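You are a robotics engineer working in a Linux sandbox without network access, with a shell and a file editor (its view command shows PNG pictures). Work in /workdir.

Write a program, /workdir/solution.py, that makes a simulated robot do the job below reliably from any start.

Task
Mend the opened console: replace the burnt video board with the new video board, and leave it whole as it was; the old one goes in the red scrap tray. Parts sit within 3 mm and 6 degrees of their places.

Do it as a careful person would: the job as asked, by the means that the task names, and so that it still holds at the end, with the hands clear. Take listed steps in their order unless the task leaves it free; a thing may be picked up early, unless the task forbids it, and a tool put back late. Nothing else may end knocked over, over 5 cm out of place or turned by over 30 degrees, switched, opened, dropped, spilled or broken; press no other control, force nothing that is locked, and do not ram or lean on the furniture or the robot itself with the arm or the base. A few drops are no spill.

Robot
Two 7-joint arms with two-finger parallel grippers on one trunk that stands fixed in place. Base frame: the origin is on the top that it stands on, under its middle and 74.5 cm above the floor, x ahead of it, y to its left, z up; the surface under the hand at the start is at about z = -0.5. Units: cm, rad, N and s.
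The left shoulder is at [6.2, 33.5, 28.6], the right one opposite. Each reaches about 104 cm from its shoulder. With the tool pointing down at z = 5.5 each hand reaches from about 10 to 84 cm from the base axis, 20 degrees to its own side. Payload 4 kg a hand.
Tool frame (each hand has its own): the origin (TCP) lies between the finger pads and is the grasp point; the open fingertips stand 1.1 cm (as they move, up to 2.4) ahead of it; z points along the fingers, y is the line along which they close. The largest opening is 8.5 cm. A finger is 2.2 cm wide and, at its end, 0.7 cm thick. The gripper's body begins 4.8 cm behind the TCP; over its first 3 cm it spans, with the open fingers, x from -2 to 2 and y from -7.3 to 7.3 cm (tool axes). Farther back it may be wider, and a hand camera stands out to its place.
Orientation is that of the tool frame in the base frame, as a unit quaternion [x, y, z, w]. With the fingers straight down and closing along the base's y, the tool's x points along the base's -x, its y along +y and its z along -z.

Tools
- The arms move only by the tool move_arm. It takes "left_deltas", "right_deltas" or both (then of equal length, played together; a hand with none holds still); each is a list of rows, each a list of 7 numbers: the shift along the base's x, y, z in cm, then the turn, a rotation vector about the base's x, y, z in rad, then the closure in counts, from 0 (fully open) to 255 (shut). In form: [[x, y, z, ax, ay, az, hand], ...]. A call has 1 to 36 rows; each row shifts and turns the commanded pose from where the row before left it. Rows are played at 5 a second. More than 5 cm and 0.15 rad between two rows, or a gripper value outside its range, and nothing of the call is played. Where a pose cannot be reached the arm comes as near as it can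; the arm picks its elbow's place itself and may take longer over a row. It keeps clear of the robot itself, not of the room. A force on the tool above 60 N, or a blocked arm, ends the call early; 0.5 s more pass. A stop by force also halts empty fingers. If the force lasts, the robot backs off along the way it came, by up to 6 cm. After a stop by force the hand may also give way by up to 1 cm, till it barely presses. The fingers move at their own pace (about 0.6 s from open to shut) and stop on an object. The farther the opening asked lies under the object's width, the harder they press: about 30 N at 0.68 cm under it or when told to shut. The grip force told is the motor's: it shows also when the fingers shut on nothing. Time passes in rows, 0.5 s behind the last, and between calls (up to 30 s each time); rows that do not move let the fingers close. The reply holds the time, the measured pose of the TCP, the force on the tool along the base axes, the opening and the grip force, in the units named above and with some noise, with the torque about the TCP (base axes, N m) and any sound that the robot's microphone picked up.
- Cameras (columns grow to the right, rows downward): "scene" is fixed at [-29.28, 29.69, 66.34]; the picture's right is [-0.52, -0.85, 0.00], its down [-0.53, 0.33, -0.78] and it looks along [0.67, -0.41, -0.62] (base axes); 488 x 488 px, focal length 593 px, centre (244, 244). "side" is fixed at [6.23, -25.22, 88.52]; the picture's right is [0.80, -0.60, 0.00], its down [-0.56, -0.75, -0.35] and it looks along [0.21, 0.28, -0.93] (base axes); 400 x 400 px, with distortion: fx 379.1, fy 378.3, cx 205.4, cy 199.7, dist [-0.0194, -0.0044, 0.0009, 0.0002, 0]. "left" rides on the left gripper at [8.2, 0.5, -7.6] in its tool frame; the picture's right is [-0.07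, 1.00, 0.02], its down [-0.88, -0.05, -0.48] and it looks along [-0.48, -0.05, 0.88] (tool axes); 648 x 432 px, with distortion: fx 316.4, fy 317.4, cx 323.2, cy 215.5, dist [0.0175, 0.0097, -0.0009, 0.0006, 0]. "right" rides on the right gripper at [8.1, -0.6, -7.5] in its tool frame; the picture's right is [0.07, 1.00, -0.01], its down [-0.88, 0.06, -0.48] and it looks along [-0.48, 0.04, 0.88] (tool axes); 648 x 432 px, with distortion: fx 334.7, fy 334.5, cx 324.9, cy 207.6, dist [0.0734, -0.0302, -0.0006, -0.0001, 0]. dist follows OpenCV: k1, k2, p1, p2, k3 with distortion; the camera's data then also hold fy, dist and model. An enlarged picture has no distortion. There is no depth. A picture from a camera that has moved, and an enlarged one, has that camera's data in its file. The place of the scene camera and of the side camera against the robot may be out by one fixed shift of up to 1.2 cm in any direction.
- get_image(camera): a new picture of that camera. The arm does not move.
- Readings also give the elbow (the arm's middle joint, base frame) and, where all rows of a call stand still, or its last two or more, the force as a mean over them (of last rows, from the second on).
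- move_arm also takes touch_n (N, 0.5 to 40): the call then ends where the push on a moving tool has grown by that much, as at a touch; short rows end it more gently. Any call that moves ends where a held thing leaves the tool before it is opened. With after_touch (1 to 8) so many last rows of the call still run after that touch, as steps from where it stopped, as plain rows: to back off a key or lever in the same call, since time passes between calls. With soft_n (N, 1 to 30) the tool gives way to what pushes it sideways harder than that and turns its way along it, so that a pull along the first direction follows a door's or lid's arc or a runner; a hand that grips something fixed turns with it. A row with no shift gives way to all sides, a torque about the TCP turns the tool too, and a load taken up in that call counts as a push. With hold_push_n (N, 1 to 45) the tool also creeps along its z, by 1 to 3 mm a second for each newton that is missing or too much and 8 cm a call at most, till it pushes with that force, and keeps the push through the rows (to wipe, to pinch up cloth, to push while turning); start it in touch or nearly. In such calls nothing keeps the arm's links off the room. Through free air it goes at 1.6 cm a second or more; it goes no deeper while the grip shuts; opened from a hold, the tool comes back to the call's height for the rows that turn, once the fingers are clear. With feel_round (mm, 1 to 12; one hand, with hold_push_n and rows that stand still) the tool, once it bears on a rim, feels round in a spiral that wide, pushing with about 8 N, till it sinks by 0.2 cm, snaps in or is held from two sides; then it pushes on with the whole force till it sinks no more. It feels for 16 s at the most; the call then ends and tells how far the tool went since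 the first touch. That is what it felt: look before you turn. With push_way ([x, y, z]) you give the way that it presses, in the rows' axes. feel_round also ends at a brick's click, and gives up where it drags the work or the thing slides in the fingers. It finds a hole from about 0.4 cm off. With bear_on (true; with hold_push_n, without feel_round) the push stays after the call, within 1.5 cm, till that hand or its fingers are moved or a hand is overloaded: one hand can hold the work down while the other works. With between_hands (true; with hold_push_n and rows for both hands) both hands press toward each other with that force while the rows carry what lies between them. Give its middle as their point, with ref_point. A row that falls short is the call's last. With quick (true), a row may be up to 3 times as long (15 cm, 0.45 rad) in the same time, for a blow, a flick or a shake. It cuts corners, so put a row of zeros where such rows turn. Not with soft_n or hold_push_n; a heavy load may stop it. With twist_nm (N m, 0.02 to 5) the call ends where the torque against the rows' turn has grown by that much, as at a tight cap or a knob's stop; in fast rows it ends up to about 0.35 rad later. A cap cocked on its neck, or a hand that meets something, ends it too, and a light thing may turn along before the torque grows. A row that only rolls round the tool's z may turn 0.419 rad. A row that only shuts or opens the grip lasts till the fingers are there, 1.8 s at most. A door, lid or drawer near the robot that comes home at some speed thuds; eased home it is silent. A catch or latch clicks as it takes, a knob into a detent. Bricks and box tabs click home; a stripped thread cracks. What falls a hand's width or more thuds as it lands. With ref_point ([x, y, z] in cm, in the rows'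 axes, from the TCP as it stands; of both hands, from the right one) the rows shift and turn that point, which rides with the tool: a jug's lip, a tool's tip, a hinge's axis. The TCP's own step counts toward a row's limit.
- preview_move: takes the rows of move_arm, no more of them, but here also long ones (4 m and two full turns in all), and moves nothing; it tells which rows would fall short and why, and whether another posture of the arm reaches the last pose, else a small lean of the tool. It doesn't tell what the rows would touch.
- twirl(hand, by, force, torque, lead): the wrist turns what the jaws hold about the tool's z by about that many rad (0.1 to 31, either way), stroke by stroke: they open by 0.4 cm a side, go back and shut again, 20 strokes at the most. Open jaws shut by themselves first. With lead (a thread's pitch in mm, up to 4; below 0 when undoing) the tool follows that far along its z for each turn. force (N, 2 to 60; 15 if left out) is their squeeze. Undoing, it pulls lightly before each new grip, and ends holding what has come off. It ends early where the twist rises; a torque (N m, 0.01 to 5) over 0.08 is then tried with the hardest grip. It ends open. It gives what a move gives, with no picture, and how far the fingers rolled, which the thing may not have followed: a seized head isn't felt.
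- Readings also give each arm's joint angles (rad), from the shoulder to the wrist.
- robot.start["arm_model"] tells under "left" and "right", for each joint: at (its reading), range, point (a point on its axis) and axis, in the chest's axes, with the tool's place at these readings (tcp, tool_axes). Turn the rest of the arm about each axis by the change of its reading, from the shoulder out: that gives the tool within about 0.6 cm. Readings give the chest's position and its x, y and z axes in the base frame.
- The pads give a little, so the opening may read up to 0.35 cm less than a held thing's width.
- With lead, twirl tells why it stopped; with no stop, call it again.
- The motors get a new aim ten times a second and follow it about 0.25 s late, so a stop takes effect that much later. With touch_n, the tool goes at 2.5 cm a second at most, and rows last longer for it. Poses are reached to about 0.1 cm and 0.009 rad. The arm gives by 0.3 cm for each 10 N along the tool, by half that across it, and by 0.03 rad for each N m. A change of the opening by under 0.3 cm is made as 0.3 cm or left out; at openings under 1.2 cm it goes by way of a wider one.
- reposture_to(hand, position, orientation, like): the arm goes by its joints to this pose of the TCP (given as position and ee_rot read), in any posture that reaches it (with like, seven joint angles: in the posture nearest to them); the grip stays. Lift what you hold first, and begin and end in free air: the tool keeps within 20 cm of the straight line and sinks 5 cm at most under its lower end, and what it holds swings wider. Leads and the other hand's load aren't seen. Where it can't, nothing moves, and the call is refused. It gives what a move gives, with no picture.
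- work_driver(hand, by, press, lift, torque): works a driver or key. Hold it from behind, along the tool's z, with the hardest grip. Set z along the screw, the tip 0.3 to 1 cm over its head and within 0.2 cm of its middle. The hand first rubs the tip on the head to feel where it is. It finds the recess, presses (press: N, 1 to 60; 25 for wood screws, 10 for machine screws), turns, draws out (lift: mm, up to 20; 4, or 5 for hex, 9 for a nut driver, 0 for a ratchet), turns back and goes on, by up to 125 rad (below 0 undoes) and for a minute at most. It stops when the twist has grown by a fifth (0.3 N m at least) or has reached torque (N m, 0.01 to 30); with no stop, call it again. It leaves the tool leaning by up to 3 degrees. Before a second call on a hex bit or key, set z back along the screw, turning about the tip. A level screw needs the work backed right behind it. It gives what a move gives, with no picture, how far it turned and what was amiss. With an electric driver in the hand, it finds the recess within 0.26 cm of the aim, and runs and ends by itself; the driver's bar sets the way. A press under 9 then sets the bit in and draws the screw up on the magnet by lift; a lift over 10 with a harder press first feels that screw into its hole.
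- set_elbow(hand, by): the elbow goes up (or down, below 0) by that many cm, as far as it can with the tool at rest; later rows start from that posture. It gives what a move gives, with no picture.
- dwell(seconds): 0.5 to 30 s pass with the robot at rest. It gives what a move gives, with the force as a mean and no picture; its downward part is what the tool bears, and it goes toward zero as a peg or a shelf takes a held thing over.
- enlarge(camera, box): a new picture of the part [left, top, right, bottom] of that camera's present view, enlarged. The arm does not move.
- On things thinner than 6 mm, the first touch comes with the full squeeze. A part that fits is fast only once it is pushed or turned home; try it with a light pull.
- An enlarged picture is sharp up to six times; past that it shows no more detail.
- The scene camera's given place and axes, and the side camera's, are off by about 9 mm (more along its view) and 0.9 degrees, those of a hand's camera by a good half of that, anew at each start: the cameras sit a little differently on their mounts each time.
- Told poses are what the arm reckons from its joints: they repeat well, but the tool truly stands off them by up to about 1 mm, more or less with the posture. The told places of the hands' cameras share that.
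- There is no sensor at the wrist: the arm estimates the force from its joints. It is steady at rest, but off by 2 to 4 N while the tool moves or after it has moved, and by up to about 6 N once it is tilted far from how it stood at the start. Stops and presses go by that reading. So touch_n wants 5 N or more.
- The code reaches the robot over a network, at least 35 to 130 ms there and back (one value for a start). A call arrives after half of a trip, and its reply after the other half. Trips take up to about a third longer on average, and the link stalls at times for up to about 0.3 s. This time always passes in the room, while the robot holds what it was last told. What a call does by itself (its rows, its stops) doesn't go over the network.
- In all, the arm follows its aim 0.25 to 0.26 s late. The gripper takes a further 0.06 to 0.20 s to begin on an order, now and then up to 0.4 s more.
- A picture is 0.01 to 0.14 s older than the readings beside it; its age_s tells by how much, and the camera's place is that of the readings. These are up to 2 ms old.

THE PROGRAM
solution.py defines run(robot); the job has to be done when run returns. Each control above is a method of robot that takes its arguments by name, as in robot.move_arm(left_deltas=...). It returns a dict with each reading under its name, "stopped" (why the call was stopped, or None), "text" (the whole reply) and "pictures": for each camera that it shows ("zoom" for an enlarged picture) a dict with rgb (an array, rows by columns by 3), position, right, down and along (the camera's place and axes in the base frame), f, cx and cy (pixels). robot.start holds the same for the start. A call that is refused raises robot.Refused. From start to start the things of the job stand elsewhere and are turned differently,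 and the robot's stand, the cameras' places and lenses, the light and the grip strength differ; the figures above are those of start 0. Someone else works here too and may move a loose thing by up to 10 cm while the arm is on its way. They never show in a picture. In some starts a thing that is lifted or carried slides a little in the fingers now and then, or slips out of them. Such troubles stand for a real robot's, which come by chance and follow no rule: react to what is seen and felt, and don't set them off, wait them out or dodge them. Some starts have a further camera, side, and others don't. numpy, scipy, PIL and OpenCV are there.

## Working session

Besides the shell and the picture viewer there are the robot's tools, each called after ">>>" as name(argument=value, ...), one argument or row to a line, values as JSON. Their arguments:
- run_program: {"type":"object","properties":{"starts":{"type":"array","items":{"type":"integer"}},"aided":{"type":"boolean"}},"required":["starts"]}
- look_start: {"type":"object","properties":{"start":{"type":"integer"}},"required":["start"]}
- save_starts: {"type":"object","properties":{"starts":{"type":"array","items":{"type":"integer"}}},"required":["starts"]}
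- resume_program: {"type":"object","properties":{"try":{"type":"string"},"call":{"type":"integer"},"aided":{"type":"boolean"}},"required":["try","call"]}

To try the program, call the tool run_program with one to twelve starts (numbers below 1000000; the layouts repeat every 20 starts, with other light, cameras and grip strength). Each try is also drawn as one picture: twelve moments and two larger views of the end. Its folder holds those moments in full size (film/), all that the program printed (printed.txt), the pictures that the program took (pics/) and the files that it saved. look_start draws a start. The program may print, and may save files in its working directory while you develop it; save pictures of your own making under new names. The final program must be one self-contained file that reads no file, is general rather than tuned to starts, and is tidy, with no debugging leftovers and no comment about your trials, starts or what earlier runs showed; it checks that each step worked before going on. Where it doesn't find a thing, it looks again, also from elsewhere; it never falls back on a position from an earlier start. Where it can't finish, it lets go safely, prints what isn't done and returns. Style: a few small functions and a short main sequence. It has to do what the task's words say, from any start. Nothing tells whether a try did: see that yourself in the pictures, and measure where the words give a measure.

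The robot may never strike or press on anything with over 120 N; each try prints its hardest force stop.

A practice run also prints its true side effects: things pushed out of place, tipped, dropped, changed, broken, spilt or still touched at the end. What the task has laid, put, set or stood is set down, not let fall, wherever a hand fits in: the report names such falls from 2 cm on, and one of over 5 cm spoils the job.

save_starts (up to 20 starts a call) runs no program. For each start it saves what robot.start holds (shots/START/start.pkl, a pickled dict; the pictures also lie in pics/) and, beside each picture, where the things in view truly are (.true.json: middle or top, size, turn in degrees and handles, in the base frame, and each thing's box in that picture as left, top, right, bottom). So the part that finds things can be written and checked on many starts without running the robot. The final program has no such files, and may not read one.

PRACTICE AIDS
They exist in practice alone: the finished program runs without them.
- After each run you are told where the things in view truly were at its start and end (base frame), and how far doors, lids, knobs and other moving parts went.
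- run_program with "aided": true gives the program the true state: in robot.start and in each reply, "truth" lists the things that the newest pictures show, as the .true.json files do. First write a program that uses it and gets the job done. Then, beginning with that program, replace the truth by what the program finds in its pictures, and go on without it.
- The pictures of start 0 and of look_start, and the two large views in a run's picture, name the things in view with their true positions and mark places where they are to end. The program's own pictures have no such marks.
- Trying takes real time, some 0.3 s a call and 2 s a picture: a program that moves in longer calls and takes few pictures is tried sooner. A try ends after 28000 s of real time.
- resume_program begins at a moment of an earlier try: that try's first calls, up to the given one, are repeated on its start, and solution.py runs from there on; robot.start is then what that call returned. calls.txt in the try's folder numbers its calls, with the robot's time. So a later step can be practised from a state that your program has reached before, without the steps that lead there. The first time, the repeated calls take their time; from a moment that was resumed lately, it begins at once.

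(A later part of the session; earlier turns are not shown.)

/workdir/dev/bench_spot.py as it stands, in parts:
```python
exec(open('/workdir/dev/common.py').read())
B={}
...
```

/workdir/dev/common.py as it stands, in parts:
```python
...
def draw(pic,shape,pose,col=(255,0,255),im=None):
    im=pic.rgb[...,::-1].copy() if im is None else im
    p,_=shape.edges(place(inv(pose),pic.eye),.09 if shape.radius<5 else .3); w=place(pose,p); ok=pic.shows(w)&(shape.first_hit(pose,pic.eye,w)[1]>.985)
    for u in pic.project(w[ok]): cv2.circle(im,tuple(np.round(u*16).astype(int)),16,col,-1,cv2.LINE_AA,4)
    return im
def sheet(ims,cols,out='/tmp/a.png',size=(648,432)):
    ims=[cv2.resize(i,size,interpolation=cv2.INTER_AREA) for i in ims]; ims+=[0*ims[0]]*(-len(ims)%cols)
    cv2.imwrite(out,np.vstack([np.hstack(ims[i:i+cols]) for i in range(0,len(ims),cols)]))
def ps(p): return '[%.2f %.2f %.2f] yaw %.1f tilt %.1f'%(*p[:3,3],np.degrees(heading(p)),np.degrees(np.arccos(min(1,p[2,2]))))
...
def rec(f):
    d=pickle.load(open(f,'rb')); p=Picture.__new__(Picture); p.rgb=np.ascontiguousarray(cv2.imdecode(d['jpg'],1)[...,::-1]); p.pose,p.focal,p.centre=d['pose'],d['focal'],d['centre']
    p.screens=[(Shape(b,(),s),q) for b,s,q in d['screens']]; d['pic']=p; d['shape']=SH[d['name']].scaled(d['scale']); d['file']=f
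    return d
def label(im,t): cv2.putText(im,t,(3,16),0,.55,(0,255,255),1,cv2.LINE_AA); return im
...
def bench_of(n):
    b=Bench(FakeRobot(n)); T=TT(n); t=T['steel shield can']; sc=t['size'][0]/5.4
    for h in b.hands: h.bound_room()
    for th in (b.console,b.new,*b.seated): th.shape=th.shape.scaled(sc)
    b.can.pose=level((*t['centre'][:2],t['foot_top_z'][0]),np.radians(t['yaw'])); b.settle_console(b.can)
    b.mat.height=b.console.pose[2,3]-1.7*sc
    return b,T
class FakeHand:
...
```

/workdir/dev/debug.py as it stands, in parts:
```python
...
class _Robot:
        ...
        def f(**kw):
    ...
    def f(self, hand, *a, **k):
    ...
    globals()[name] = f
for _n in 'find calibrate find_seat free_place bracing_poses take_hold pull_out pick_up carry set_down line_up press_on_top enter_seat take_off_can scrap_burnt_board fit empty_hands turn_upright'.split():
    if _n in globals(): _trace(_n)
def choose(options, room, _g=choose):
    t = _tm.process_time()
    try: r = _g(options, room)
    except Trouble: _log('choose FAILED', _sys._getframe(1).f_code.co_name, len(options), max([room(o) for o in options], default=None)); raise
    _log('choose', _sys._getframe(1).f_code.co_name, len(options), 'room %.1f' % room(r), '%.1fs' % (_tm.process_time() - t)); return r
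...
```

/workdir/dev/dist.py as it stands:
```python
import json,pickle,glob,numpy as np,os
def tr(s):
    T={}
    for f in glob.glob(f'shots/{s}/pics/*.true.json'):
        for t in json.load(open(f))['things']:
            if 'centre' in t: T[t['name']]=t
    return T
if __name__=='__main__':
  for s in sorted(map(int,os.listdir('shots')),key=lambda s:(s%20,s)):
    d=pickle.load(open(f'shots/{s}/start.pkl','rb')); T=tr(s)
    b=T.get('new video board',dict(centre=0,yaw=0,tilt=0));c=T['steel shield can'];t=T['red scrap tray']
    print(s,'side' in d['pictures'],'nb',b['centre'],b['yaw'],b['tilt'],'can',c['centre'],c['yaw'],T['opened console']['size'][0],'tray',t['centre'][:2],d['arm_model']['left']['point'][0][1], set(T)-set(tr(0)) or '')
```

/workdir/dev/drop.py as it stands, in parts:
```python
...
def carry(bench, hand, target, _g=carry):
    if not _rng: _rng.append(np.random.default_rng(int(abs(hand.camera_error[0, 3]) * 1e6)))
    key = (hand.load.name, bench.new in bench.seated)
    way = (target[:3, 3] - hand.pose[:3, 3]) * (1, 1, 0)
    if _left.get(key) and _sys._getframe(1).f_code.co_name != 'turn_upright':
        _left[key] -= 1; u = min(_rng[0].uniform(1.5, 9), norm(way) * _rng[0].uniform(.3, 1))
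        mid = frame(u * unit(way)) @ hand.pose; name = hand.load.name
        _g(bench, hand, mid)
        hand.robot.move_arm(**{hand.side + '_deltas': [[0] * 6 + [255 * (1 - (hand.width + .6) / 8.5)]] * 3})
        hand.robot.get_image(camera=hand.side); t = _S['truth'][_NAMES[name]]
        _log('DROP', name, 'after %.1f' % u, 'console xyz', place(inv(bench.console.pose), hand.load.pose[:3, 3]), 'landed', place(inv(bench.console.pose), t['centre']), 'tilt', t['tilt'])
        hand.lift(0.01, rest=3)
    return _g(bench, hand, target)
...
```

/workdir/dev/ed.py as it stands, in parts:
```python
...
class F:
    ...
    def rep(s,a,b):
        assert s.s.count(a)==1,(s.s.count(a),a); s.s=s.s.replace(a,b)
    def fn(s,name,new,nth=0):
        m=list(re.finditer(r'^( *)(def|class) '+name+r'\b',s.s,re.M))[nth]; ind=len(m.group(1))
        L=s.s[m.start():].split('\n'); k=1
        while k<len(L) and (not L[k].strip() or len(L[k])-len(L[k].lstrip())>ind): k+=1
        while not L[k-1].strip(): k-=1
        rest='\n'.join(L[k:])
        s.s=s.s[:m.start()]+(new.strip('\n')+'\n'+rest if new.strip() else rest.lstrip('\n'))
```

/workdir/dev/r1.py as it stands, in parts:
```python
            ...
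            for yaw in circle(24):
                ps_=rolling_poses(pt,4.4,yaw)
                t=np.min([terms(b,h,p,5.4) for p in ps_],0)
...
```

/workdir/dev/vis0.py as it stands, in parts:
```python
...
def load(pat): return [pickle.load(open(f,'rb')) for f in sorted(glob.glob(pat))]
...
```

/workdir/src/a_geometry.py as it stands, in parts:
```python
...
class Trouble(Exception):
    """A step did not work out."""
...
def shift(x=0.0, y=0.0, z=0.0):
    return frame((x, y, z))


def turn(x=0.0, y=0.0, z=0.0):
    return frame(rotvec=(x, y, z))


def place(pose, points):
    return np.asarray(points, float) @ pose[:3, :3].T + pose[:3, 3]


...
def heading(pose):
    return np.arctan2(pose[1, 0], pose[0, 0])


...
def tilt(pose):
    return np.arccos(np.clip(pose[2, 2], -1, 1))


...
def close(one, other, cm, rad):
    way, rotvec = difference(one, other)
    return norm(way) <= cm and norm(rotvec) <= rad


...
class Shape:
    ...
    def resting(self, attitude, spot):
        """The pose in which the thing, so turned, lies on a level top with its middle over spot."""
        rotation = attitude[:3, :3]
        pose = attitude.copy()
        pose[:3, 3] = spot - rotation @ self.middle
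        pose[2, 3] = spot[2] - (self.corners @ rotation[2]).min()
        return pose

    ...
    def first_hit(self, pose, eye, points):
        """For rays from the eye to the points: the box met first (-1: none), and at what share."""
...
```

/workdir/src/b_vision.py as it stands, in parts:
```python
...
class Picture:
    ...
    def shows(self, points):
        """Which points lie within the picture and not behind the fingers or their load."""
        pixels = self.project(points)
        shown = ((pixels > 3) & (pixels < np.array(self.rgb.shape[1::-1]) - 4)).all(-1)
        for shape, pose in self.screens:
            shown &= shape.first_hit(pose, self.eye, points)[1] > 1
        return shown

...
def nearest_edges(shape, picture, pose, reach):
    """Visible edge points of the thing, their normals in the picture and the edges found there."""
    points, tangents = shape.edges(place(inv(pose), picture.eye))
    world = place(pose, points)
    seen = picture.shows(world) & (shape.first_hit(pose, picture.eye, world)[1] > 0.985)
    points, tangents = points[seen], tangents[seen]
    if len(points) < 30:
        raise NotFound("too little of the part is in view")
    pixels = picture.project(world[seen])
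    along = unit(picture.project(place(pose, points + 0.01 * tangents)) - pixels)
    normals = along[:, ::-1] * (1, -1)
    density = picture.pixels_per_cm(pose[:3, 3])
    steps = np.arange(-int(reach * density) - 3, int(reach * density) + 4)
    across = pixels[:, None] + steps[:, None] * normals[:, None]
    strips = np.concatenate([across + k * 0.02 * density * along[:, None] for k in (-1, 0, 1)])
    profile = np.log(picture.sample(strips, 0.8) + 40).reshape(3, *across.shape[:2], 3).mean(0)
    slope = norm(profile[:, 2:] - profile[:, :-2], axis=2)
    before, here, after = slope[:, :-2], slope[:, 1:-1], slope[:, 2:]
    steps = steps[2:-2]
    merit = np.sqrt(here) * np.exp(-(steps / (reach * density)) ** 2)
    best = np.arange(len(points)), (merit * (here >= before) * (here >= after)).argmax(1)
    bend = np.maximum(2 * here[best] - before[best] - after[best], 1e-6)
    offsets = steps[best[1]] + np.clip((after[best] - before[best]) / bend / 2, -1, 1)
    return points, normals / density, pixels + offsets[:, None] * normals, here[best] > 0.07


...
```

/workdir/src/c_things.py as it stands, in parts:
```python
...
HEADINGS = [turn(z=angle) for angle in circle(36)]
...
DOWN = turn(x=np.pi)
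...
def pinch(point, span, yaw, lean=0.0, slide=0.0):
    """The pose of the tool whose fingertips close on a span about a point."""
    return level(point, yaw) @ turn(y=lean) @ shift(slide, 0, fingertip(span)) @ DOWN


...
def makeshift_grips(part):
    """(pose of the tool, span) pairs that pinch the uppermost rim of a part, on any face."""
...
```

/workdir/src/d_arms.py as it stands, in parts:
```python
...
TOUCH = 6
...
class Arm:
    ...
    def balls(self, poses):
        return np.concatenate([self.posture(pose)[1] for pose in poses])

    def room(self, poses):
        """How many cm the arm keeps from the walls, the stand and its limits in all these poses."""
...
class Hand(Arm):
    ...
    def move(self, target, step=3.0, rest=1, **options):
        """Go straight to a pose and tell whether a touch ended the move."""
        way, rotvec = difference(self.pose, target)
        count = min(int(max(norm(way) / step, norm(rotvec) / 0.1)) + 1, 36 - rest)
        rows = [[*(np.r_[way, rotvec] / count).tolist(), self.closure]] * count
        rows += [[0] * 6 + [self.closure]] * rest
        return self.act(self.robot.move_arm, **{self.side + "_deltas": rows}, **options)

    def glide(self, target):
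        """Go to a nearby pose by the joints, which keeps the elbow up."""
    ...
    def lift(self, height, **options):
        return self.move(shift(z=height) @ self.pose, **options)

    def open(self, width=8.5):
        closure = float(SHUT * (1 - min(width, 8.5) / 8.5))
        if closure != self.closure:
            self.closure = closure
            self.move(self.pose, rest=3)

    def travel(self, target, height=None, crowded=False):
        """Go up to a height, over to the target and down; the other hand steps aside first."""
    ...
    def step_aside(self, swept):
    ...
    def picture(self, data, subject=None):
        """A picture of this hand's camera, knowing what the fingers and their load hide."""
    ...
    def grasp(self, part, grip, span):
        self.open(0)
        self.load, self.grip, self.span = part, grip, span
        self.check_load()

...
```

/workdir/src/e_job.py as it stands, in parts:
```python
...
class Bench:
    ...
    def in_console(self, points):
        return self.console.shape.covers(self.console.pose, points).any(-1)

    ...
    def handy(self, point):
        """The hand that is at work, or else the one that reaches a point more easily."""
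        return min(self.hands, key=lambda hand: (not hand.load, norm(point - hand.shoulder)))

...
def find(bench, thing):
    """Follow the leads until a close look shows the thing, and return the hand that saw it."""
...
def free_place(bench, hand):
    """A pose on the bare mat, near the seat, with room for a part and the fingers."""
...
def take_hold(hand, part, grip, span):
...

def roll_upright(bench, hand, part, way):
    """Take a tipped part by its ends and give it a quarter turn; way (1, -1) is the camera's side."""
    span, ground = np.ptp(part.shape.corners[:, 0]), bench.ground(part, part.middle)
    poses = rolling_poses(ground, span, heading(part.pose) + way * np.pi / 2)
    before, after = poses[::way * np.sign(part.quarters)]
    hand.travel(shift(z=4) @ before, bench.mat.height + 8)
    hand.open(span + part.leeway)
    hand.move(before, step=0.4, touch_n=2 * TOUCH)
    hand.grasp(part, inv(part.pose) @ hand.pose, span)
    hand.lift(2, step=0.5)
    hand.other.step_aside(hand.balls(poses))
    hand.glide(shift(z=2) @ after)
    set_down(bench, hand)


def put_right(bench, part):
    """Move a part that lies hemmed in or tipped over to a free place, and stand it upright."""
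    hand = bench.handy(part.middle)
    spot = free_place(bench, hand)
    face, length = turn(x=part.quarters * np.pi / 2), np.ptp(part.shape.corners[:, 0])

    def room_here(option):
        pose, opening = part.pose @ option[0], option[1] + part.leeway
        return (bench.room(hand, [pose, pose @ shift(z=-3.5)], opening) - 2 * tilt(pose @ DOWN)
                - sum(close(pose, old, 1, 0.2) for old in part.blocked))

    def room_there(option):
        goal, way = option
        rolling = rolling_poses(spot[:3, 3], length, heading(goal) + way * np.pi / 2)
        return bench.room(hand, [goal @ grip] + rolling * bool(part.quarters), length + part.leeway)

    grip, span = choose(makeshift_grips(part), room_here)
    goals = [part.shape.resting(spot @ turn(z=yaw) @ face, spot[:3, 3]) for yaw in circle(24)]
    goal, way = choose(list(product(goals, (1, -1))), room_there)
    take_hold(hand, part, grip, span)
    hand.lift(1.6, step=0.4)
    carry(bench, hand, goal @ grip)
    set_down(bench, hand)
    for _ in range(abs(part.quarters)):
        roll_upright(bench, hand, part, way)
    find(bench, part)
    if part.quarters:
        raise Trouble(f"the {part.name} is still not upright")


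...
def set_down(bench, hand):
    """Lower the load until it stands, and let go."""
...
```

```bash
cd /workdir && cat dev/ed.py && cat > /tmp/e.py <<'E'
import sys; sys.path.insert(0,'/workdir/dev')
from ed import F
with F('e') as f:
    f.fn('rolling_poses', '''def quarter_turns(bench, part, pose):
    """The ways to roll a tipped part on by its ends: (room, hand, first and last pose of the tool)."""
    span = np.ptp(part.shape.corners[:, 0])
    axle = np.r_[place(pose, part.shape.middle)[:2], bench.mat.height + 1.6]
    for hand, way in product(bench.hands, (1, -1)):
        poses = [pinch(axle, span, heading(pose) + way * np.pi / 2, lean) @ shift(z=0.9)
                 for lean in (-0.9, 0.67)[::way if part.quarters > 0 else -way]]
        yield bench.room(hand, poses, span + part.leeway), hand, *poses
''')
    f.fn('roll_upright', '''def roll_on(bench, part):
    span = np.ptp(part.shape.corners[:, 0])
    _, hand, first, last = choose(list(quarter_turns(bench, part, part.pose)), lambda way: way[0])
    hand.other.step_aside(hand.balls([first, last]))
    hand.travel(shift(z=4) @ first, bench.mat.height + 8)
    hand.open(span + part.leeway)
    hand.move(first, step=0.4, touch_n=2 * TOUCH)
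    hand.grasp(part, inv(part.pose) @ hand.pose, span)
    hand.lift(2, step=0.5)
    hand.glide(shift(z=2) @ last)
    set_down(bench, hand)
''')
    f.fn('put_right', '''def put_right(bench, part):
    """Move a part that lies hemmed in or tipped over to a free place, and stand it upright."""
    hand = bench.handy(part.middle)
    spot = free_place(bench, hand)
    face = turn(x=part.quarters * np.pi / 2)

    def room_here(option):
        pose, opening = part.pose @ option[0], option[1] + part.leeway
        return (bench.room(hand, [pose, pose @ shift(z=-3.5)], opening) - 2 * tilt(pose @ DOWN)
                - sum(close(pose, old, 1, 0.2) for old in part.blocked))

    def room_there(goal):
        to_roll = max(way[0] for way in quarter_turns(bench, part, goal)) if part.quarters else np.inf
        return min(bench.room(hand, [goal @ grip], span + part.leeway), to_roll)

    grip, span = choose(makeshift_grips(part), room_here)
    goal = choose([part.shape.resting(yaw @ face, spot[:3, 3]) for yaw in HEADINGS], room_there)
    take_hold(hand, part, grip, span)
    hand.lift(1.6, step=0.4)
    carry(bench, hand, goal @ grip)
    set_down(bench, hand)
    for _ in range(abs(part.quarters)):
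        roll_on(bench, part)
    find(bench, part)
    if part.quarters:
        raise Trouble(f"the {part.name} is still not upright")
''')
E
python /tmp/e.py && sed -i "s/'turn_upright'/'put_right'/" dev/drop.py && sed -i "s/empty_hands turn_upright/empty_hands put_right roll_on/" dev/debug.py && cat dev/v.py && cat dev/bench_spot.py; ls runs/022_start33/*.pkl | tail -12;  ls runs/022_start35/*.pkl | tail -12
```

```text
import re
class F:
    def __init__(s,k): import glob; s.f=glob.glob(f'/workdir/src/{k}_*.py')[0]; s.s=open(s.f).read()
    def __enter__(s): return s
    def __exit__(s,*a):
        if a[0] is None: open(s.f,'w').write(s.s)
    def rep(s,a,b):
        assert s.s.count(a)==1,(s.s.count(a),a); s.s=s.s.replace(a,b)
    def fn(s,name,new,nth=0):
        m=list(re.finditer(r'^( *)(def|class) '+name+r'\b',s.s,re.M))[nth]; ind=len(m.group(1))
        L=s.s[m.start():].split('\n'); k=1
        while k<len(L) and (not L[k].strip() or len(L[k])-len(L[k].lstrip())>ind): k+=1
        while not L[k-1].strip(): k-=1
        rest='\n'.join(L[k:])
        s.s=s.s[:m.start()]+(new.strip('\n')+'\n'+rest if new.strip() else rest.lstrip('\n'))
exec(open('/workdir/dev/common.py').read())
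ims=[]
for f in sys.argv[2:]:
    d=rec(f); q=d['after'] if d['after'] is not None else shift(z=-999)
    ims.append(label(draw(d['pic'],d['shape'],q),f[5:-4]+' '+d['err'][:20]))
c=int(sys.argv[1]); sheet(ims,c,size=(648,432) if c<3 else (1296//c,864//c))
exec(open('/workdir/dev/common.py').read())
B={}
for k in sys.argv[1:]:
  good,bad=[],[]
  for f in sorted(glob.glob(f'runs/0[123]*_start*/*spot_{k}.pkl')):
    d=rec(f); t=d['truth']; g=d['args'][0]
    n=int(f.split('start')[1].split('/')[0]); B.setdefault(n,None); B[n]=B[n] or bench_of(n)[0]
    s,pose=match_colours(d['shape'],d['pic'],g,SEARCH,HEADINGS,B[n].mat.holds)[0]
    there=t is not None and abs((g-t['centre'])[:2]).max()<SEARCH-.3
    if there:
        e=norm((place(pose,d['shape'].middle)-t['centre'])[:2]); a=(np.degrees(heading(pose))-t['yaw']+90)%180-90
        good.append((round(float(s),2),round(float(e),1),round(a),f[5:-4]))
    elif t is None or norm((place(pose,d['shape'].middle)-t['centre'])[:2])>4: bad.append((round(float(s),2),f[5:-4]))
  print(k,len(good),'lowest',sorted(good)[:5],'\n worst',sorted(good,key=lambda x:-x[1]-abs(x[2])/20)[:4],'\n false',len(bad),sorted(bad)[::-1][:6],flush=True)
runs/022_start33/327_measure_new.pkl
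runs/022_start33/349_spot_console.pkl
runs/022_start33/355_measure_socket.pkl
runs/022_start33/361_spot_new.pkl
runs/022_start33/362_measure_new.pkl
runs/022_start33/371_spot_new.pkl
runs/022_start33/372_measure_new.pkl
runs/022_start33/382_spot_new.pkl
runs/022_start33/391_spot_new.pkl
runs/022_start33/401_spot_new.pkl
runs/022_start33/411_spot_new.pkl
runs/022_start33/420_spot_new.pkl
runs/022_start35/329_spot_console.pkl
runs/022_start35/338_measure_socket.pkl
runs/022_start35/348_spot_new.pkl
runs/022_start35/358_spot_new.pkl
runs/022_start35/359_measure_new.pkl
runs/022_start35/368_spot_new.pkl
runs/022_start35/376_spot_new.pkl
runs/022_start35/385_spot_new.pkl
runs/022_start35/396_spot_new.pkl
runs/022_start35/407_spot_new.pkl
runs/022_start35/408_measure_new.pkl
runs/022_start35/409_measure_new.pkl
```

```bash
cd /workdir && cat > dev/r2.py <<'E'
from common import *
ims=[]
g0=fit_edges; S=[]
def fit_edges(*a):
    r=g0(*a); S.append(r[0]); return r
import common; common.fit_edges=fit_edges
m0=match_colours
def mc(*a):
    r=m0(*a)
    if a[3]>2: print('   match %.2f'%r[0][0],ps(r[0][1]))
    return r
common.match_colours=mc
for f in sys.argv[1:]:
    d=rec('runs/'+f+'.pkl'); t=d['truth']; n=int(f.split('start')[1].split('/')[0]); b,_=bench_of(n)
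    th={'new board':b.new,'shield can':b.can,'burnt board':b.burnt}[d['name']]; th.shape=d['shape']; th.pose=d['before']; th.fallen=True
    S.clear(); t0=time.time()
    try: th.spot(FakeHand(d['pic']),d['args'][0],(lambda p: ~b.in_console(p)) if th is b.can else None); r='ok'
    except NotFound as e: r='FAIL'
    print(f,r,ps(th.pose),'q',th.quarters,'d',th.middle-t['centre'],t['yaw'],t['tilt'],'n',len(S),'max %.2f'%max(S,default=0),'%.1fs'%(time.time()-t0))
    ims.append(label(draw(d['pic'],th.shape,th.pose),f+' '+r))
sheet(ims,2)
E
python dev/r2.py 022_start33/361_spot_new 022_start35/348_spot_new 022_start32/593_spot_shield 022_start34/541_spot_shield 022_start36/415_spot_shield 021_start26/432_spot_shield
```

```text
   match 0.58 [35.94 -17.67 0.07] yaw 150.0 tilt 0.0
022_start33/361_spot_new ok [36.84 -16.86 2.22] yaw 136.5 tilt 41.0 q 0 d [-0.036 -0.009  0.331] 137.0 42 n 27 max 0.77 1.5s
   match -0.08 [38.37 -11.77 0.56] yaw -180.0 tilt 0.0
   match 1.24 [38.51 -12.43 1.97] yaw 0.0 tilt 180.0
022_start35/348_spot_new ok [38.47 -12.42 2.11] yaw 4.0 tilt 180.0 q -2 d [-0.035 -0.118  0.307] 4.0 180 n 27 max 0.61 1.5s
   match 0.85 [19.75 -9.31 0.53] yaw -10.0 tilt 0.0
   match 0.83 [19.75 -9.66 2.79] yaw -100.0 tilt 180.0
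   match 0.86 [20.13 -9.13 2.79] yaw 160.0 tilt 90.0
   match 0.86 [20.13 -9.13 2.79] yaw -20.0 tilt 90.0
022_start32/593_spot_shield FAIL [19.94 -11.66 2.79] yaw -170.0 tilt 90.0 q 1 d [ 0.948 -1.046  1.089] -85.0 180 n 135 max 0.57 5.4s
   match 0.48 [30.27 -15.50 2.58] yaw -160.0 tilt 0.0
   match 0.50 [30.27 -15.67 4.76] yaw -170.0 tilt 180.0
   match 0.52 [31.29 -14.79 4.76] yaw 110.0 tilt 90.0
   match 0.52 [31.29 -14.79 4.76] yaw -70.0 tilt 90.0
022_start34/541_spot_shield FAIL [31.29 -14.79 4.76] yaw -70.0 tilt 90.0 q 1 d [1.868 1.638 2.955] -59.0 180 n 81 max 0.45 3.2s
   match 0.04 [28.95 -9.12 2.56] yaw -100.0 tilt 0.0
   match 0.07 [29.57 -6.30 4.56] yaw -10.0 tilt 180.0
   match 0.09 [26.40 -8.32 4.56] yaw -100.0 tilt 90.0
   match 0.09 [26.40 -8.32 4.56] yaw 80.0 tilt 90.0
022_start36/415_spot_shield FAIL [28.48 -4.74 4.97] yaw -102.3 tilt 0.1 q 0 d [ 7.477 -2.138  4.167] -109.0 180 n 0 max 0.00 0.1s
   match 0.02 [28.15 -7.87 2.32] yaw -100.0 tilt 0.0
   match 0.06 [29.19 -4.56 4.54] yaw -10.0 tilt 180.0
   match 0.08 [26.53 -4.54 4.54] yaw -100.0 tilt 90.0
   match 0.08 [26.53 -4.54 4.54] yaw 80.0 tilt 90.0
021_start26/432_spot_shield FAIL [27.81 -3.69 4.79] yaw -104.4 tilt 0.3 q 0 d [ 8.403 -2.294  4.603] -116.0 168 n 0 max 0.00 0.1s
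```

View /tmp/a.png

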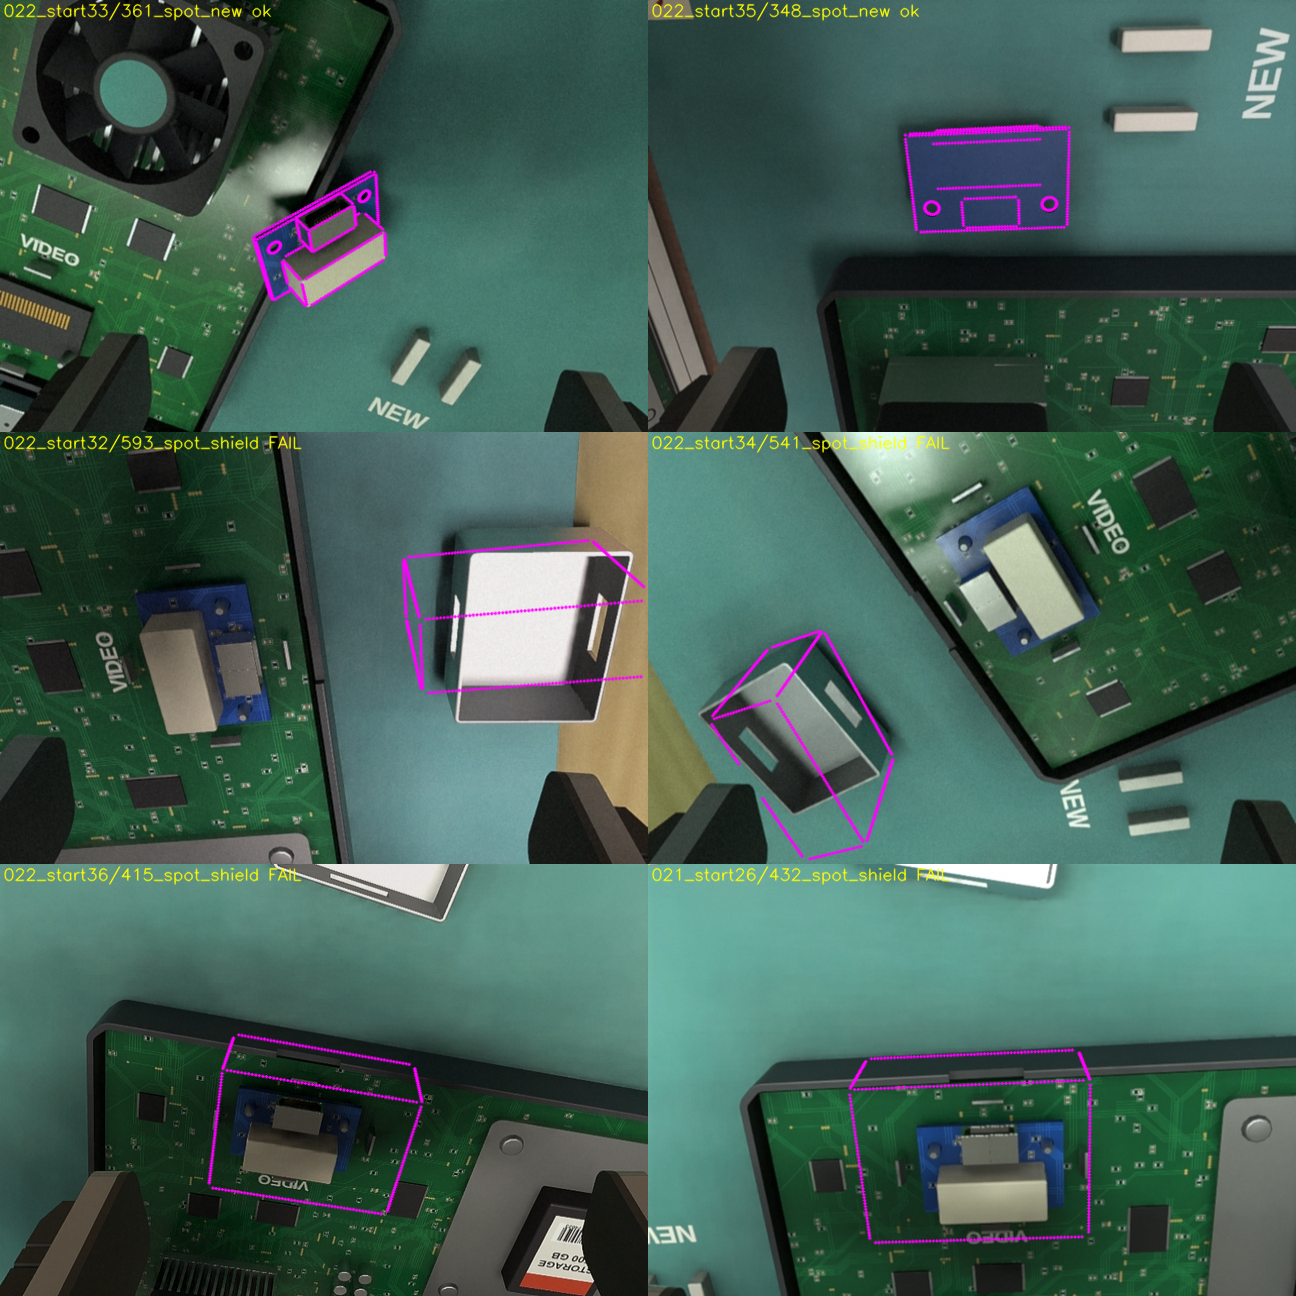

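```bash
cd /workdir && cat > dev/r3.py <<'E'
from common import *
for f in sorted(glob.glob('runs/02[12]_start*/*_spot_*.pkl')):
    d=pickle.load(open(f,'rb')); t=d['truth']
    if t and (t.get('tilt') or 0)>25: print(f[5:-4],t['tilt'],np.round(d['args'][0]-t['centre'],1))
E
python dev/r3.py
```

```text
021_start26/1008_spot_shield 168 [ 0.7 -9.7 -0.9]
021_start26/1017_spot_shield 168 [ 15.2 -24.7  -0.9]
021_start26/1026_spot_shield 168 [ 31.5 -11.3  -0.9]
021_start26/1048_spot_shield 168 [ 20.9 -26.   -0.9]
021_start26/1055_spot_shield 168 [ 16.4 -33.9  -0.9]
021_start26/1063_spot_shield 168 [ 25.6 -16.8  -0.9]
021_start26/1071_spot_shield 168 [25.6 -8.8  1. ]
021_start26/1080_spot_shield 168 [33.6 -0.8 -0.9]
021_start26/1092_spot_shield 168 [  9.3 -32.3  -0.9]
021_start26/1101_spot_shield 168 [ 17.6 -16.8  -0.9]
021_start26/1110_spot_shield 168 [25.6 -0.8  1. ]
021_start26/1125_spot_shield 168 [33.9  8.  -0.9]
021_start26/1134_spot_shield 168 [17.6 -8.8  1. ]
021_start26/1143_spot_shield 168 [  9.6 -24.8  -0.9]
021_start26/1159_spot_shield 168 [17.6 -0.8  1. ]
021_start26/1169_spot_shield 168 [36.5 16.2 -0.9]
021_start26/1178_spot_shield 168 [  9.6 -16.8  -0.9]
021_start26/1187_spot_shield 168 [25.6  7.2  1. ]
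021_start26/1195_spot_shield 168 [ 9.6 -8.8  1. ]
021_start26/1205_spot_shield 168 [37.4 24.7 -0.9]
021_start26/1215_spot_shield 168 [  2.7 -28.8  -0.9]
021_start26/1224_spot_shield 168 [ 24.2 -31.1  -0.9]
021_start26/1234_spot_shield 168 [ 0.4  0.9 -0.9]
021_start26/1249_spot_shield 168 [17.6  7.2  1. ]
021_start26/1258_spot_shield 168 [27.7 19.5 -0.9]
021_start26/1268_spot_shield 168 [ 9.6 -0.8  1. ]
021_start26/1277_spot_shield 168 [30.3 27.7 -0.9]
021_start26/1286_spot_shield 168 [  1.3 -19.3  -0.9]
021_start26/1294_spot_shield 168 [  2.  -11.1  -0.9]
021_start26/1308_spot_shield 168 [ 31.2 -10.4  -0.9]
021_start26/1317_spot_shield 168 [ 27.5 -23.6  -0.9]
021_start26/432_spot_shield 168 [ 8.4 -2.3  1. ]
021_start26/439_spot_shield 168 [ 9.6 -0.8  1. ]
021_start26/446_spot_shield 168 [ 9.6 -8.8  1. ]
021_start26/455_spot_shield 168 [ 1.6 -0.8 -0.9]
021_start26/464_spot_shield 168 [17.6 -0.8  1. ]
021_start26/473_spot_shield 168 [ 1.6 -8.8 -0.9]
021_start26/489_spot_shield 168 [ 9.6  7.2 -0.9]
021_start26/505_spot_shield 168 [17.6 -8.8  1. ]
021_start26/515_spot_shield 168 [ 1.6  7.2 -0.9]
021_start26/528_spot_shield 168 [17.6  7.2  1. ]
021_start26/537_spot_shield 168 [  9.6 -16.8  -0.9]
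021_start26/545_spot_shield 168 [  1.6 -16.8  -0.9]
021_start26/558_spot_shield 168 [ 17.6 -16.8  -0.9]
021_start26/567_spot_shield 168 [25.6 -0.8  1. ]
021_start26/576_spot_shield 168 [ 9.6 15.2 -0.9]
021_start26/583_spot_shield 168 [25.6 -8.8  1. ]
021_start26/596_spot_shield 168 [25.6  7.2  1. ]
021_start26/605_spot_shield 168 [17.6 15.2 -0.9]
021_start26/615_spot_shield 168 [ 25.6 -16.8  -0.9]
021_start26/644_spot_shield 168 [ 25.6 -24.8  -0.9]
021_start26/651_spot_shield 168 [ 20.  -32.5  -0.9]
021_start26/659_spot_shield 168 [ 25.6 -16.8  -0.9]
021_start26/668_spot_shield 168 [ 12.7 -35.3  -0.9]
021_start26/676_spot_shield 168 [ 17.6 -24.8  -0.9]
021_start26/684_spot_shield 168 [ 31.  -10.4  -0.9]
021_start26/692_spot_shield 168 [33.8 -2.1 -0.9]
021_start26/714_spot_shield 168 [33.6 13.9 -0.9]
021_start26/723_spot_shield 168 [33.6  7.2 -0.9]
021_start26/739_spot_shield 168 [33.6 -0.8 -0.9]
021_start26/749_spot_shield 168 [33.6 23.2 -0.9]
021_start26/764_spot_shield 168 [25.6  7.2  1. ]
021_start26/779_spot_shield 168 [25.6 -0.8  1. ]
021_start26/792_spot_shield 168 [25.6 15.2 -0.9]
021_start26/800_spot_shield 168 [25.6 -8.8  1. ]
021_start26/810_spot_shield 168 [33.6 31.2 -0.9]
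021_start26/820_spot_shield 168 [25.6 23.2 -0.9]
021_start26/828_spot_shield 168 [ 25.6 -16.8  -0.9]
021_start26/837_spot_shield 168 [17.6  7.2  1. ]
021_start26/850_spot_shield 168 [17.6 -0.8  1. ]
021_start26/860_spot_shield 168 [ 20.  -30.4  -0.9]
021_start26/867_spot_shield 168 [ 25.9 -24.8  -0.9]
021_start26/875_spot_shield 168 [18.3 27.7 -0.9]
021_start26/884_spot_shield 168 [11.9 22.4 -0.9]
021_start26/893_spot_shield 168 [17.6 15.2 -0.9]
021_start26/903_spot_shield 168 [25.4 31.1 -0.9]
021_start26/912_spot_shield 168 [17.6 -8.8  1. ]
021_start26/920_spot_shield 168 [ 17.6 -16.8  -0.9]
021_start26/931_spot_shield 168 [ 9.6  7.2 -0.9]
021_start26/945_spot_shield 168 [ 9.6 -0.8  1. ]
021_start26/956_spot_shield 168 [ 11.7 -32.5  -0.9]
021_start26/964_spot_shield 168 [11.3 32.  -0.9]
021_start26/973_spot_shield 168 [17.6 34.4 -0.9]
021_start26/984_spot_shield 168 [ 9.6 15.2 -0.9]
021_start26/994_spot_shield 168 [ 2.8  3.3 -0.9]
022_start32/593_spot_shield 180 [ 6.1  0.9 -1.2]
022_start32/600_spot_shield 180 [ 4.9 -2.  -1.2]
022_start32/607_spot_shield 180 [ 4.9  6.  -1.2]
022_start32/616_spot_shield 180 [13.  -2.   0.7]
022_start32/623_spot_shield 180 [13.   6.   0.7]
022_start32/635_spot_shield 180 [-3.1  6.  -1.2]
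022_start32/644_spot_shield 180 [  4.9 -10.   -1.2]
022_start33/361_spot_new 42 [ 0.1 -0.2 -2.3]
022_start33/371_spot_new 42 [-0.9 -0.4 -2.3]
022_start33/382_spot_new 42 [10.7 -9.6 -2.3]
022_start33/391_spot_new 42 [ 3.4 -7.  -2.3]
022_start33/401_spot_new 42 [12.4  2.3 -2.3]
022_start33/411_spot_new 42 [-4.6 -7.  -2.3]
022_start33/420_spot_new 42 [ 3.4  9.  -0.4]
022_start34/541_spot_shield 180 [7.  3.5 0.8]
022_start34/548_spot_shield 180 [7.6 5.1 0.8]
022_start34/556_spot_shield 180 [ 7.6 -2.9 -1.1]
022_start34/566_spot_shield 180 [-0.4  5.1 -1.1]
022_start34/575_spot_shield 180 [15.6  5.1  0.8]
022_start34/583_spot_shield 180 [ 7.6 13.   0.8]
022_start34/592_spot_shield 180 [-0.4 -2.9 -1.1]
022_start35/348_spot_new 180 [ 0.4  2.1 -0.5]
022_start35/358_spot_new 180 [10.2 -6.7 -0.5]
022_start35/368_spot_new 180 [1.5 4.8 1.1]
022_start35/376_spot_new 180 [ 1.5 -3.2 -0.5]
022_start35/385_spot_new 180 [-5.  -4.  -0.5]
022_start35/396_spot_new 180 [ 9.3 11.3 -0.5]
022_start35/407_spot_new 180 [  9.3 -13.   -0.5]
022_start36/306_spot_new 43 [-0.1 -0.1 -2.4]
022_start36/326_spot_new 43 [-0.   0.  -2.4]
022_start36/415_spot_shield 180 [ 7.5 -2.1  0.8]
022_start36/422_spot_shield 180 [ 7.5 -3.2  0.8]
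022_start36/438_spot_shield 180 [ 7.5  4.8 -1.2]
022_start36/452_spot_shield 180 [-0.5 -3.2 -1.2]
022_start36/462_spot_shield 180 [ 14.9 -15.3  -1.2]
022_start36/471_spot_shield 180 [15.5 -3.2  0.8]
022_start36/480_spot_shield 180 [  7.5 -11.2  -1.2]
```

```bash
cd /workdir && cat > /tmp/e.py <<'E'
import sys; sys.path.insert(0,'/workdir/dev')
from ed import F
with F('b') as f:
    f.rep('''    seen = picture.shows(world) & (shape.first_hit(pose, picture.eye, world)[1] > 0.985)
''','''    buried = (1 - shape.first_hit(pose, picture.eye, world)[1]) * norm(world - picture.eye, axis=1)
    seen = picture.shows(world) & (buried < 0.12)
''')
E
grep -q buried src/b_vision.py || python /tmp/e.py
echo "021_start26/455_spot_shield 021_start26/1234_spot_shield 021_start26/994_spot_shield 022_start32/600_spot_shield 022_start34/592_spot_shield 022_start36/452_spot_shield" > /tmp/cans
echo "022_start33/361_spot_new 022_start33/371_spot_new 022_start35/348_spot_new 022_start35/376_spot_new 022_start36/306_spot_new 022_start36/326_spot_new" > /tmp/boards
python dev/r2.py $(cat /tmp/boards) | grep -v match; python dev/r2.py $(cat /tmp/cans)
```

```text
022_start33/361_spot_new ok [36.84 -16.86 2.22] yaw 136.5 tilt 41.0 q 0 d [-0.036 -0.009  0.331] 137.0 42 n 27 max 0.77 1.4s
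022_start33/371_spot_new ok [36.83 -16.88 2.20] yaw 136.5 tilt 41.2 q 0 d [-0.046 -0.032  0.313] 137.0 42 n 27 max 0.78 1.5s
022_start35/348_spot_new ok [38.47 -12.42 2.11] yaw 4.0 tilt 180.0 q -2 d [-0.035 -0.119  0.308] 4.0 180 n 1 max 0.93 0.1s
022_start35/376_spot_new ok [38.43 -12.34 2.06] yaw -176.0 tilt 180.0 q -2 d [-0.072 -0.036  0.253] 4.0 180 n 1 max 0.99 0.1s
022_start36/306_spot_new ok [38.62 -15.03 2.64] yaw 26.7 tilt 42.8 q 0 d [ 0.019 -0.052  0.11 ] 27.0 43 n 8 max 0.86 0.5s
022_start36/326_spot_new ok [38.61 -15.03 2.62] yaw 26.7 tilt 42.7 q 0 d [ 0.018 -0.054  0.085] 27.0 43 n 8 max 0.89 0.5s
   match 1.50 [18.91 -1.38 0.42] yaw -120.0 tilt 0.0
   match 1.49 [18.91 -1.38 2.64] yaw -120.0 tilt 180.0
021_start26/455_spot_shield ok [19.29 -1.45 1.87] yaw -115.8 tilt 170.2 q -2 d [ 0.081 -0.055 -0.528] -116.0 168 n 3 max 0.95 0.2s
   match 1.49 [18.23 -1.38 0.42] yaw -20.0 tilt 0.0
   match 1.32 [18.93 -1.55 2.64] yaw -110.0 tilt 180.0
021_start26/1234_spot_shield ok [19.29 -1.42 1.94] yaw -115.0 tilt 165.0 q -2 d [ 0.168  0.038 -0.433] -116.0 168 n 16 max 0.93 0.7s
   match 1.31 [19.10 -1.38 0.42] yaw -120.0 tilt 0.0
   match 1.07 [19.10 -1.38 2.64] yaw -120.0 tilt 180.0
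021_start26/994_spot_shield ok [19.29 -1.34 2.15] yaw -115.8 tilt 170.4 q -2 d [ 0.073  0.042 -0.25 ] -116.0 168 n 3 max 0.86 0.2s
   match 1.32 [18.63 -9.38 0.53] yaw -80.0 tilt 0.0
   match 1.23 [18.63 -9.38 2.79] yaw -80.0 tilt 180.0
022_start32/600_spot_shield ok [18.73 -9.32 2.34] yaw -84.9 tilt 180.0 q -2 d [-0.073  0.177 -0.489] -85.0 180 n 2 max 0.76 0.2s
   match 1.13 [28.51 -16.86 0.72] yaw -60.0 tilt 0.0
   match 1.17 [28.68 -16.69 2.89] yaw -60.0 tilt 180.0
022_start34/592_spot_shield ok [28.49 -16.85 2.50] yaw -59.2 tilt 180.0 q -2 d [ 0.086 -0.052 -0.39 ] -59.0 180 n 2 max 0.91 0.1s
   match 1.31 [21.28 -2.31 0.62] yaw -110.0 tilt 0.0
   match 0.93 [21.13 -2.00 2.62] yaw -120.0 tilt 180.0
022_start36/452_spot_shield ok [21.07 -2.57 2.56] yaw -109.5 tilt 180.0 q -2 d [ 0.07   0.033 -0.237] -109.0 180 n 6 max 0.87 0.3s
```

View /tmp/a.png

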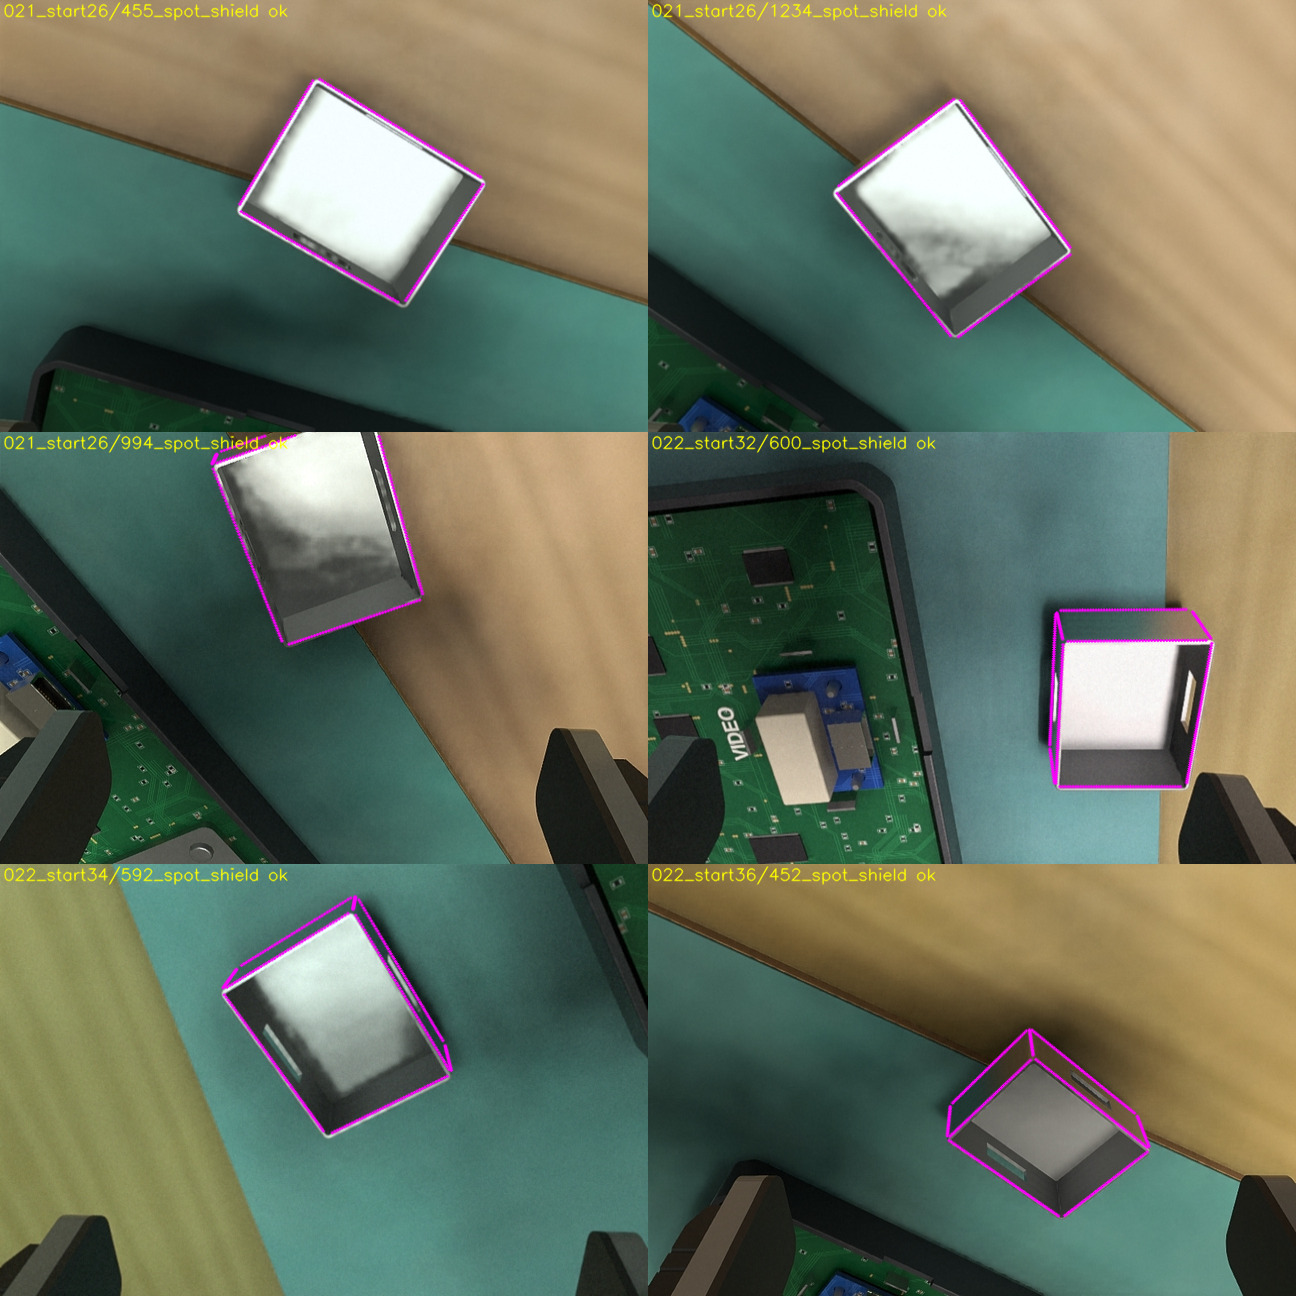

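```bash
cd /workdir && cat dev/bench_fit.py dev/bench_find.py; (timeout 560 python dev/bench_fit.py 3 > /tmp/fit.txt 2>&1 &) ; timeout 560 python dev/bench_find.py 2>&1 | tail -30 | cut -c1-200; sleep 5; tail -30 /tmp/fit.txt | cut -c1-200
```

```text
exec(open('/workdir/dev/common.py').read())
rng=np.random.default_rng(0)
for k in ('burnt','new','socket'):
  res={True:[],False:[]}
  for f in sorted(glob.glob(f'runs/0[12]*_start*/*measure_{k}.pkl'))[::int(sys.argv[1])]:
    d=rec(f)
    if d['err']!='None' or '014_start18' in f or ('014_start2/' in f and d['held']): continue
    for _ in range(2):
        P=Part(d['name'],d['shape'],0); T=d['after']
        P.pose=T@frame((0,*rng.uniform(-.5,.5,2)),(rng.uniform(-.25,.25),0,0)) if d['held'] else T@frame(rng.uniform(-.7,.7,3),rng.uniform(-1,1,3)*((.2,.2,.12) if k!='socket' else (0,0,.1)))
        try: P.measure(FakeHand(d['pic'],P if d['held'] else None)); w,r=difference(T,P.pose); o='ok' if norm(w)<.15 and norm(r)<.05 else 'near' if norm(w)<.3 and norm(r)<.12 else 'WRONG'
        except Trouble: o='none'
        res[d['held']].append(o)
        if o=='WRONG': print(f,d['held'],w,r)
  for h in res: print(k,'held' if h else 'lying',{o:res[h].count(o) for o in set(res[h])},flush=True)
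# from the colour match of each spot picture to the following measure
exec(open('/workdir/dev/common.py').read())
rng=np.random.default_rng(1)
for k in ('new','burnt'):
  res=[]
  for f in sorted(glob.glob(f'runs/0[123]*_start*/*spot_{k}.pkl')):
    d=rec(f); t=d['truth']; n=int(os.path.basename(f)[:3]); g=f'{os.path.dirname(f)}/{n+1:03d}_measure_{k}.pkl'
    if t is None or not os.path.exists(g): continue
    m=rec(g)
    if norm(place(m['before'],m['shape'].middle)-t['centre'])>1.5: continue
    out=''
    for i in range(5):
        P=Part(m['name'],m['shape'],0); P.pose=m['before']@frame(rng.uniform(-.3,.3,3)*(i>0),(0,0,rng.uniform(-.08,.08)*(i>0)))
        try: P.measure(FakeHand(m['pic'])); e=norm(P.middle-t['centre']); a=abs((np.degrees(heading(P.pose))-t['yaw']+180)%360-180)+abs(np.degrees(tilt(P.pose))-t['tilt']); o='.' if e<.3 and a<4 else 'n' if e<.5 and a<8 else 'W'
        except Trouble: o='-'
        out+=o
    res+=out
    if out!='.....': print(g,out,flush=True)
  print(k,{o:res.count(o) for o in set(res)})
runs/022_start30/323_measure_new.pkl ....W
runs/022_start33/306_measure_new.pkl nn.nn
runs/022_start34/373_measure_new.pkl .n...
runs/022_start35/220_measure_new.pkl ...W.
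runs/022_start35/266_measure_new.pkl nn.n.
new {'.': 340, 'W': 2, 'n': 8}
burnt {'.': 345}
runs/020_start24/149_measure_burnt.pkl True [-0.239 -0.056 -0.088] [-0.05   0.236 -0.002]
runs/022_start28/162_measure_burnt.pkl True [-0.104  0.026 -0.05 ] [0.031 0.151 0.001]
burnt held {'WRONG': 2, 'ok': 20}
burnt lying {'near': 3, 'ok': 99}
```

```bash
cd /workdir && sleep 60; cat /tmp/fit.txt | cut -c1-200; cat dev/build.sh; sh dev/build.sh dev/drop.py
```

```text
runs/020_start24/149_measure_burnt.pkl True [-0.239 -0.056 -0.088] [-0.05   0.236 -0.002]
runs/022_start28/162_measure_burnt.pkl True [-0.104  0.026 -0.05 ] [0.031 0.151 0.001]
burnt held {'WRONG': 2, 'ok': 20}
burnt lying {'near': 3, 'ok': 99}
runs/022_start36/335_measure_new.pkl False [-0.    -0.017 -0.009] [ 0.089 -0.052 -0.13 ]
new held {'near': 5, 'ok': 107}
new lying {'near': 3, 'WRONG': 1, 'ok': 140, 'none': 2}
socket held {}
socket lying {'near': 3, 'ok': 50, 'none': 5}
cd /workdir; cat src/[a-z]_*.py > solution.py; [ "$1" = clean ] || cat dev/debug.py $@ >> solution.py; python -m py_compile solution.py; python -m pyflakes solution.py 2>/dev/null | head; wc -l src/*.py | tail -1
 1400 total
```

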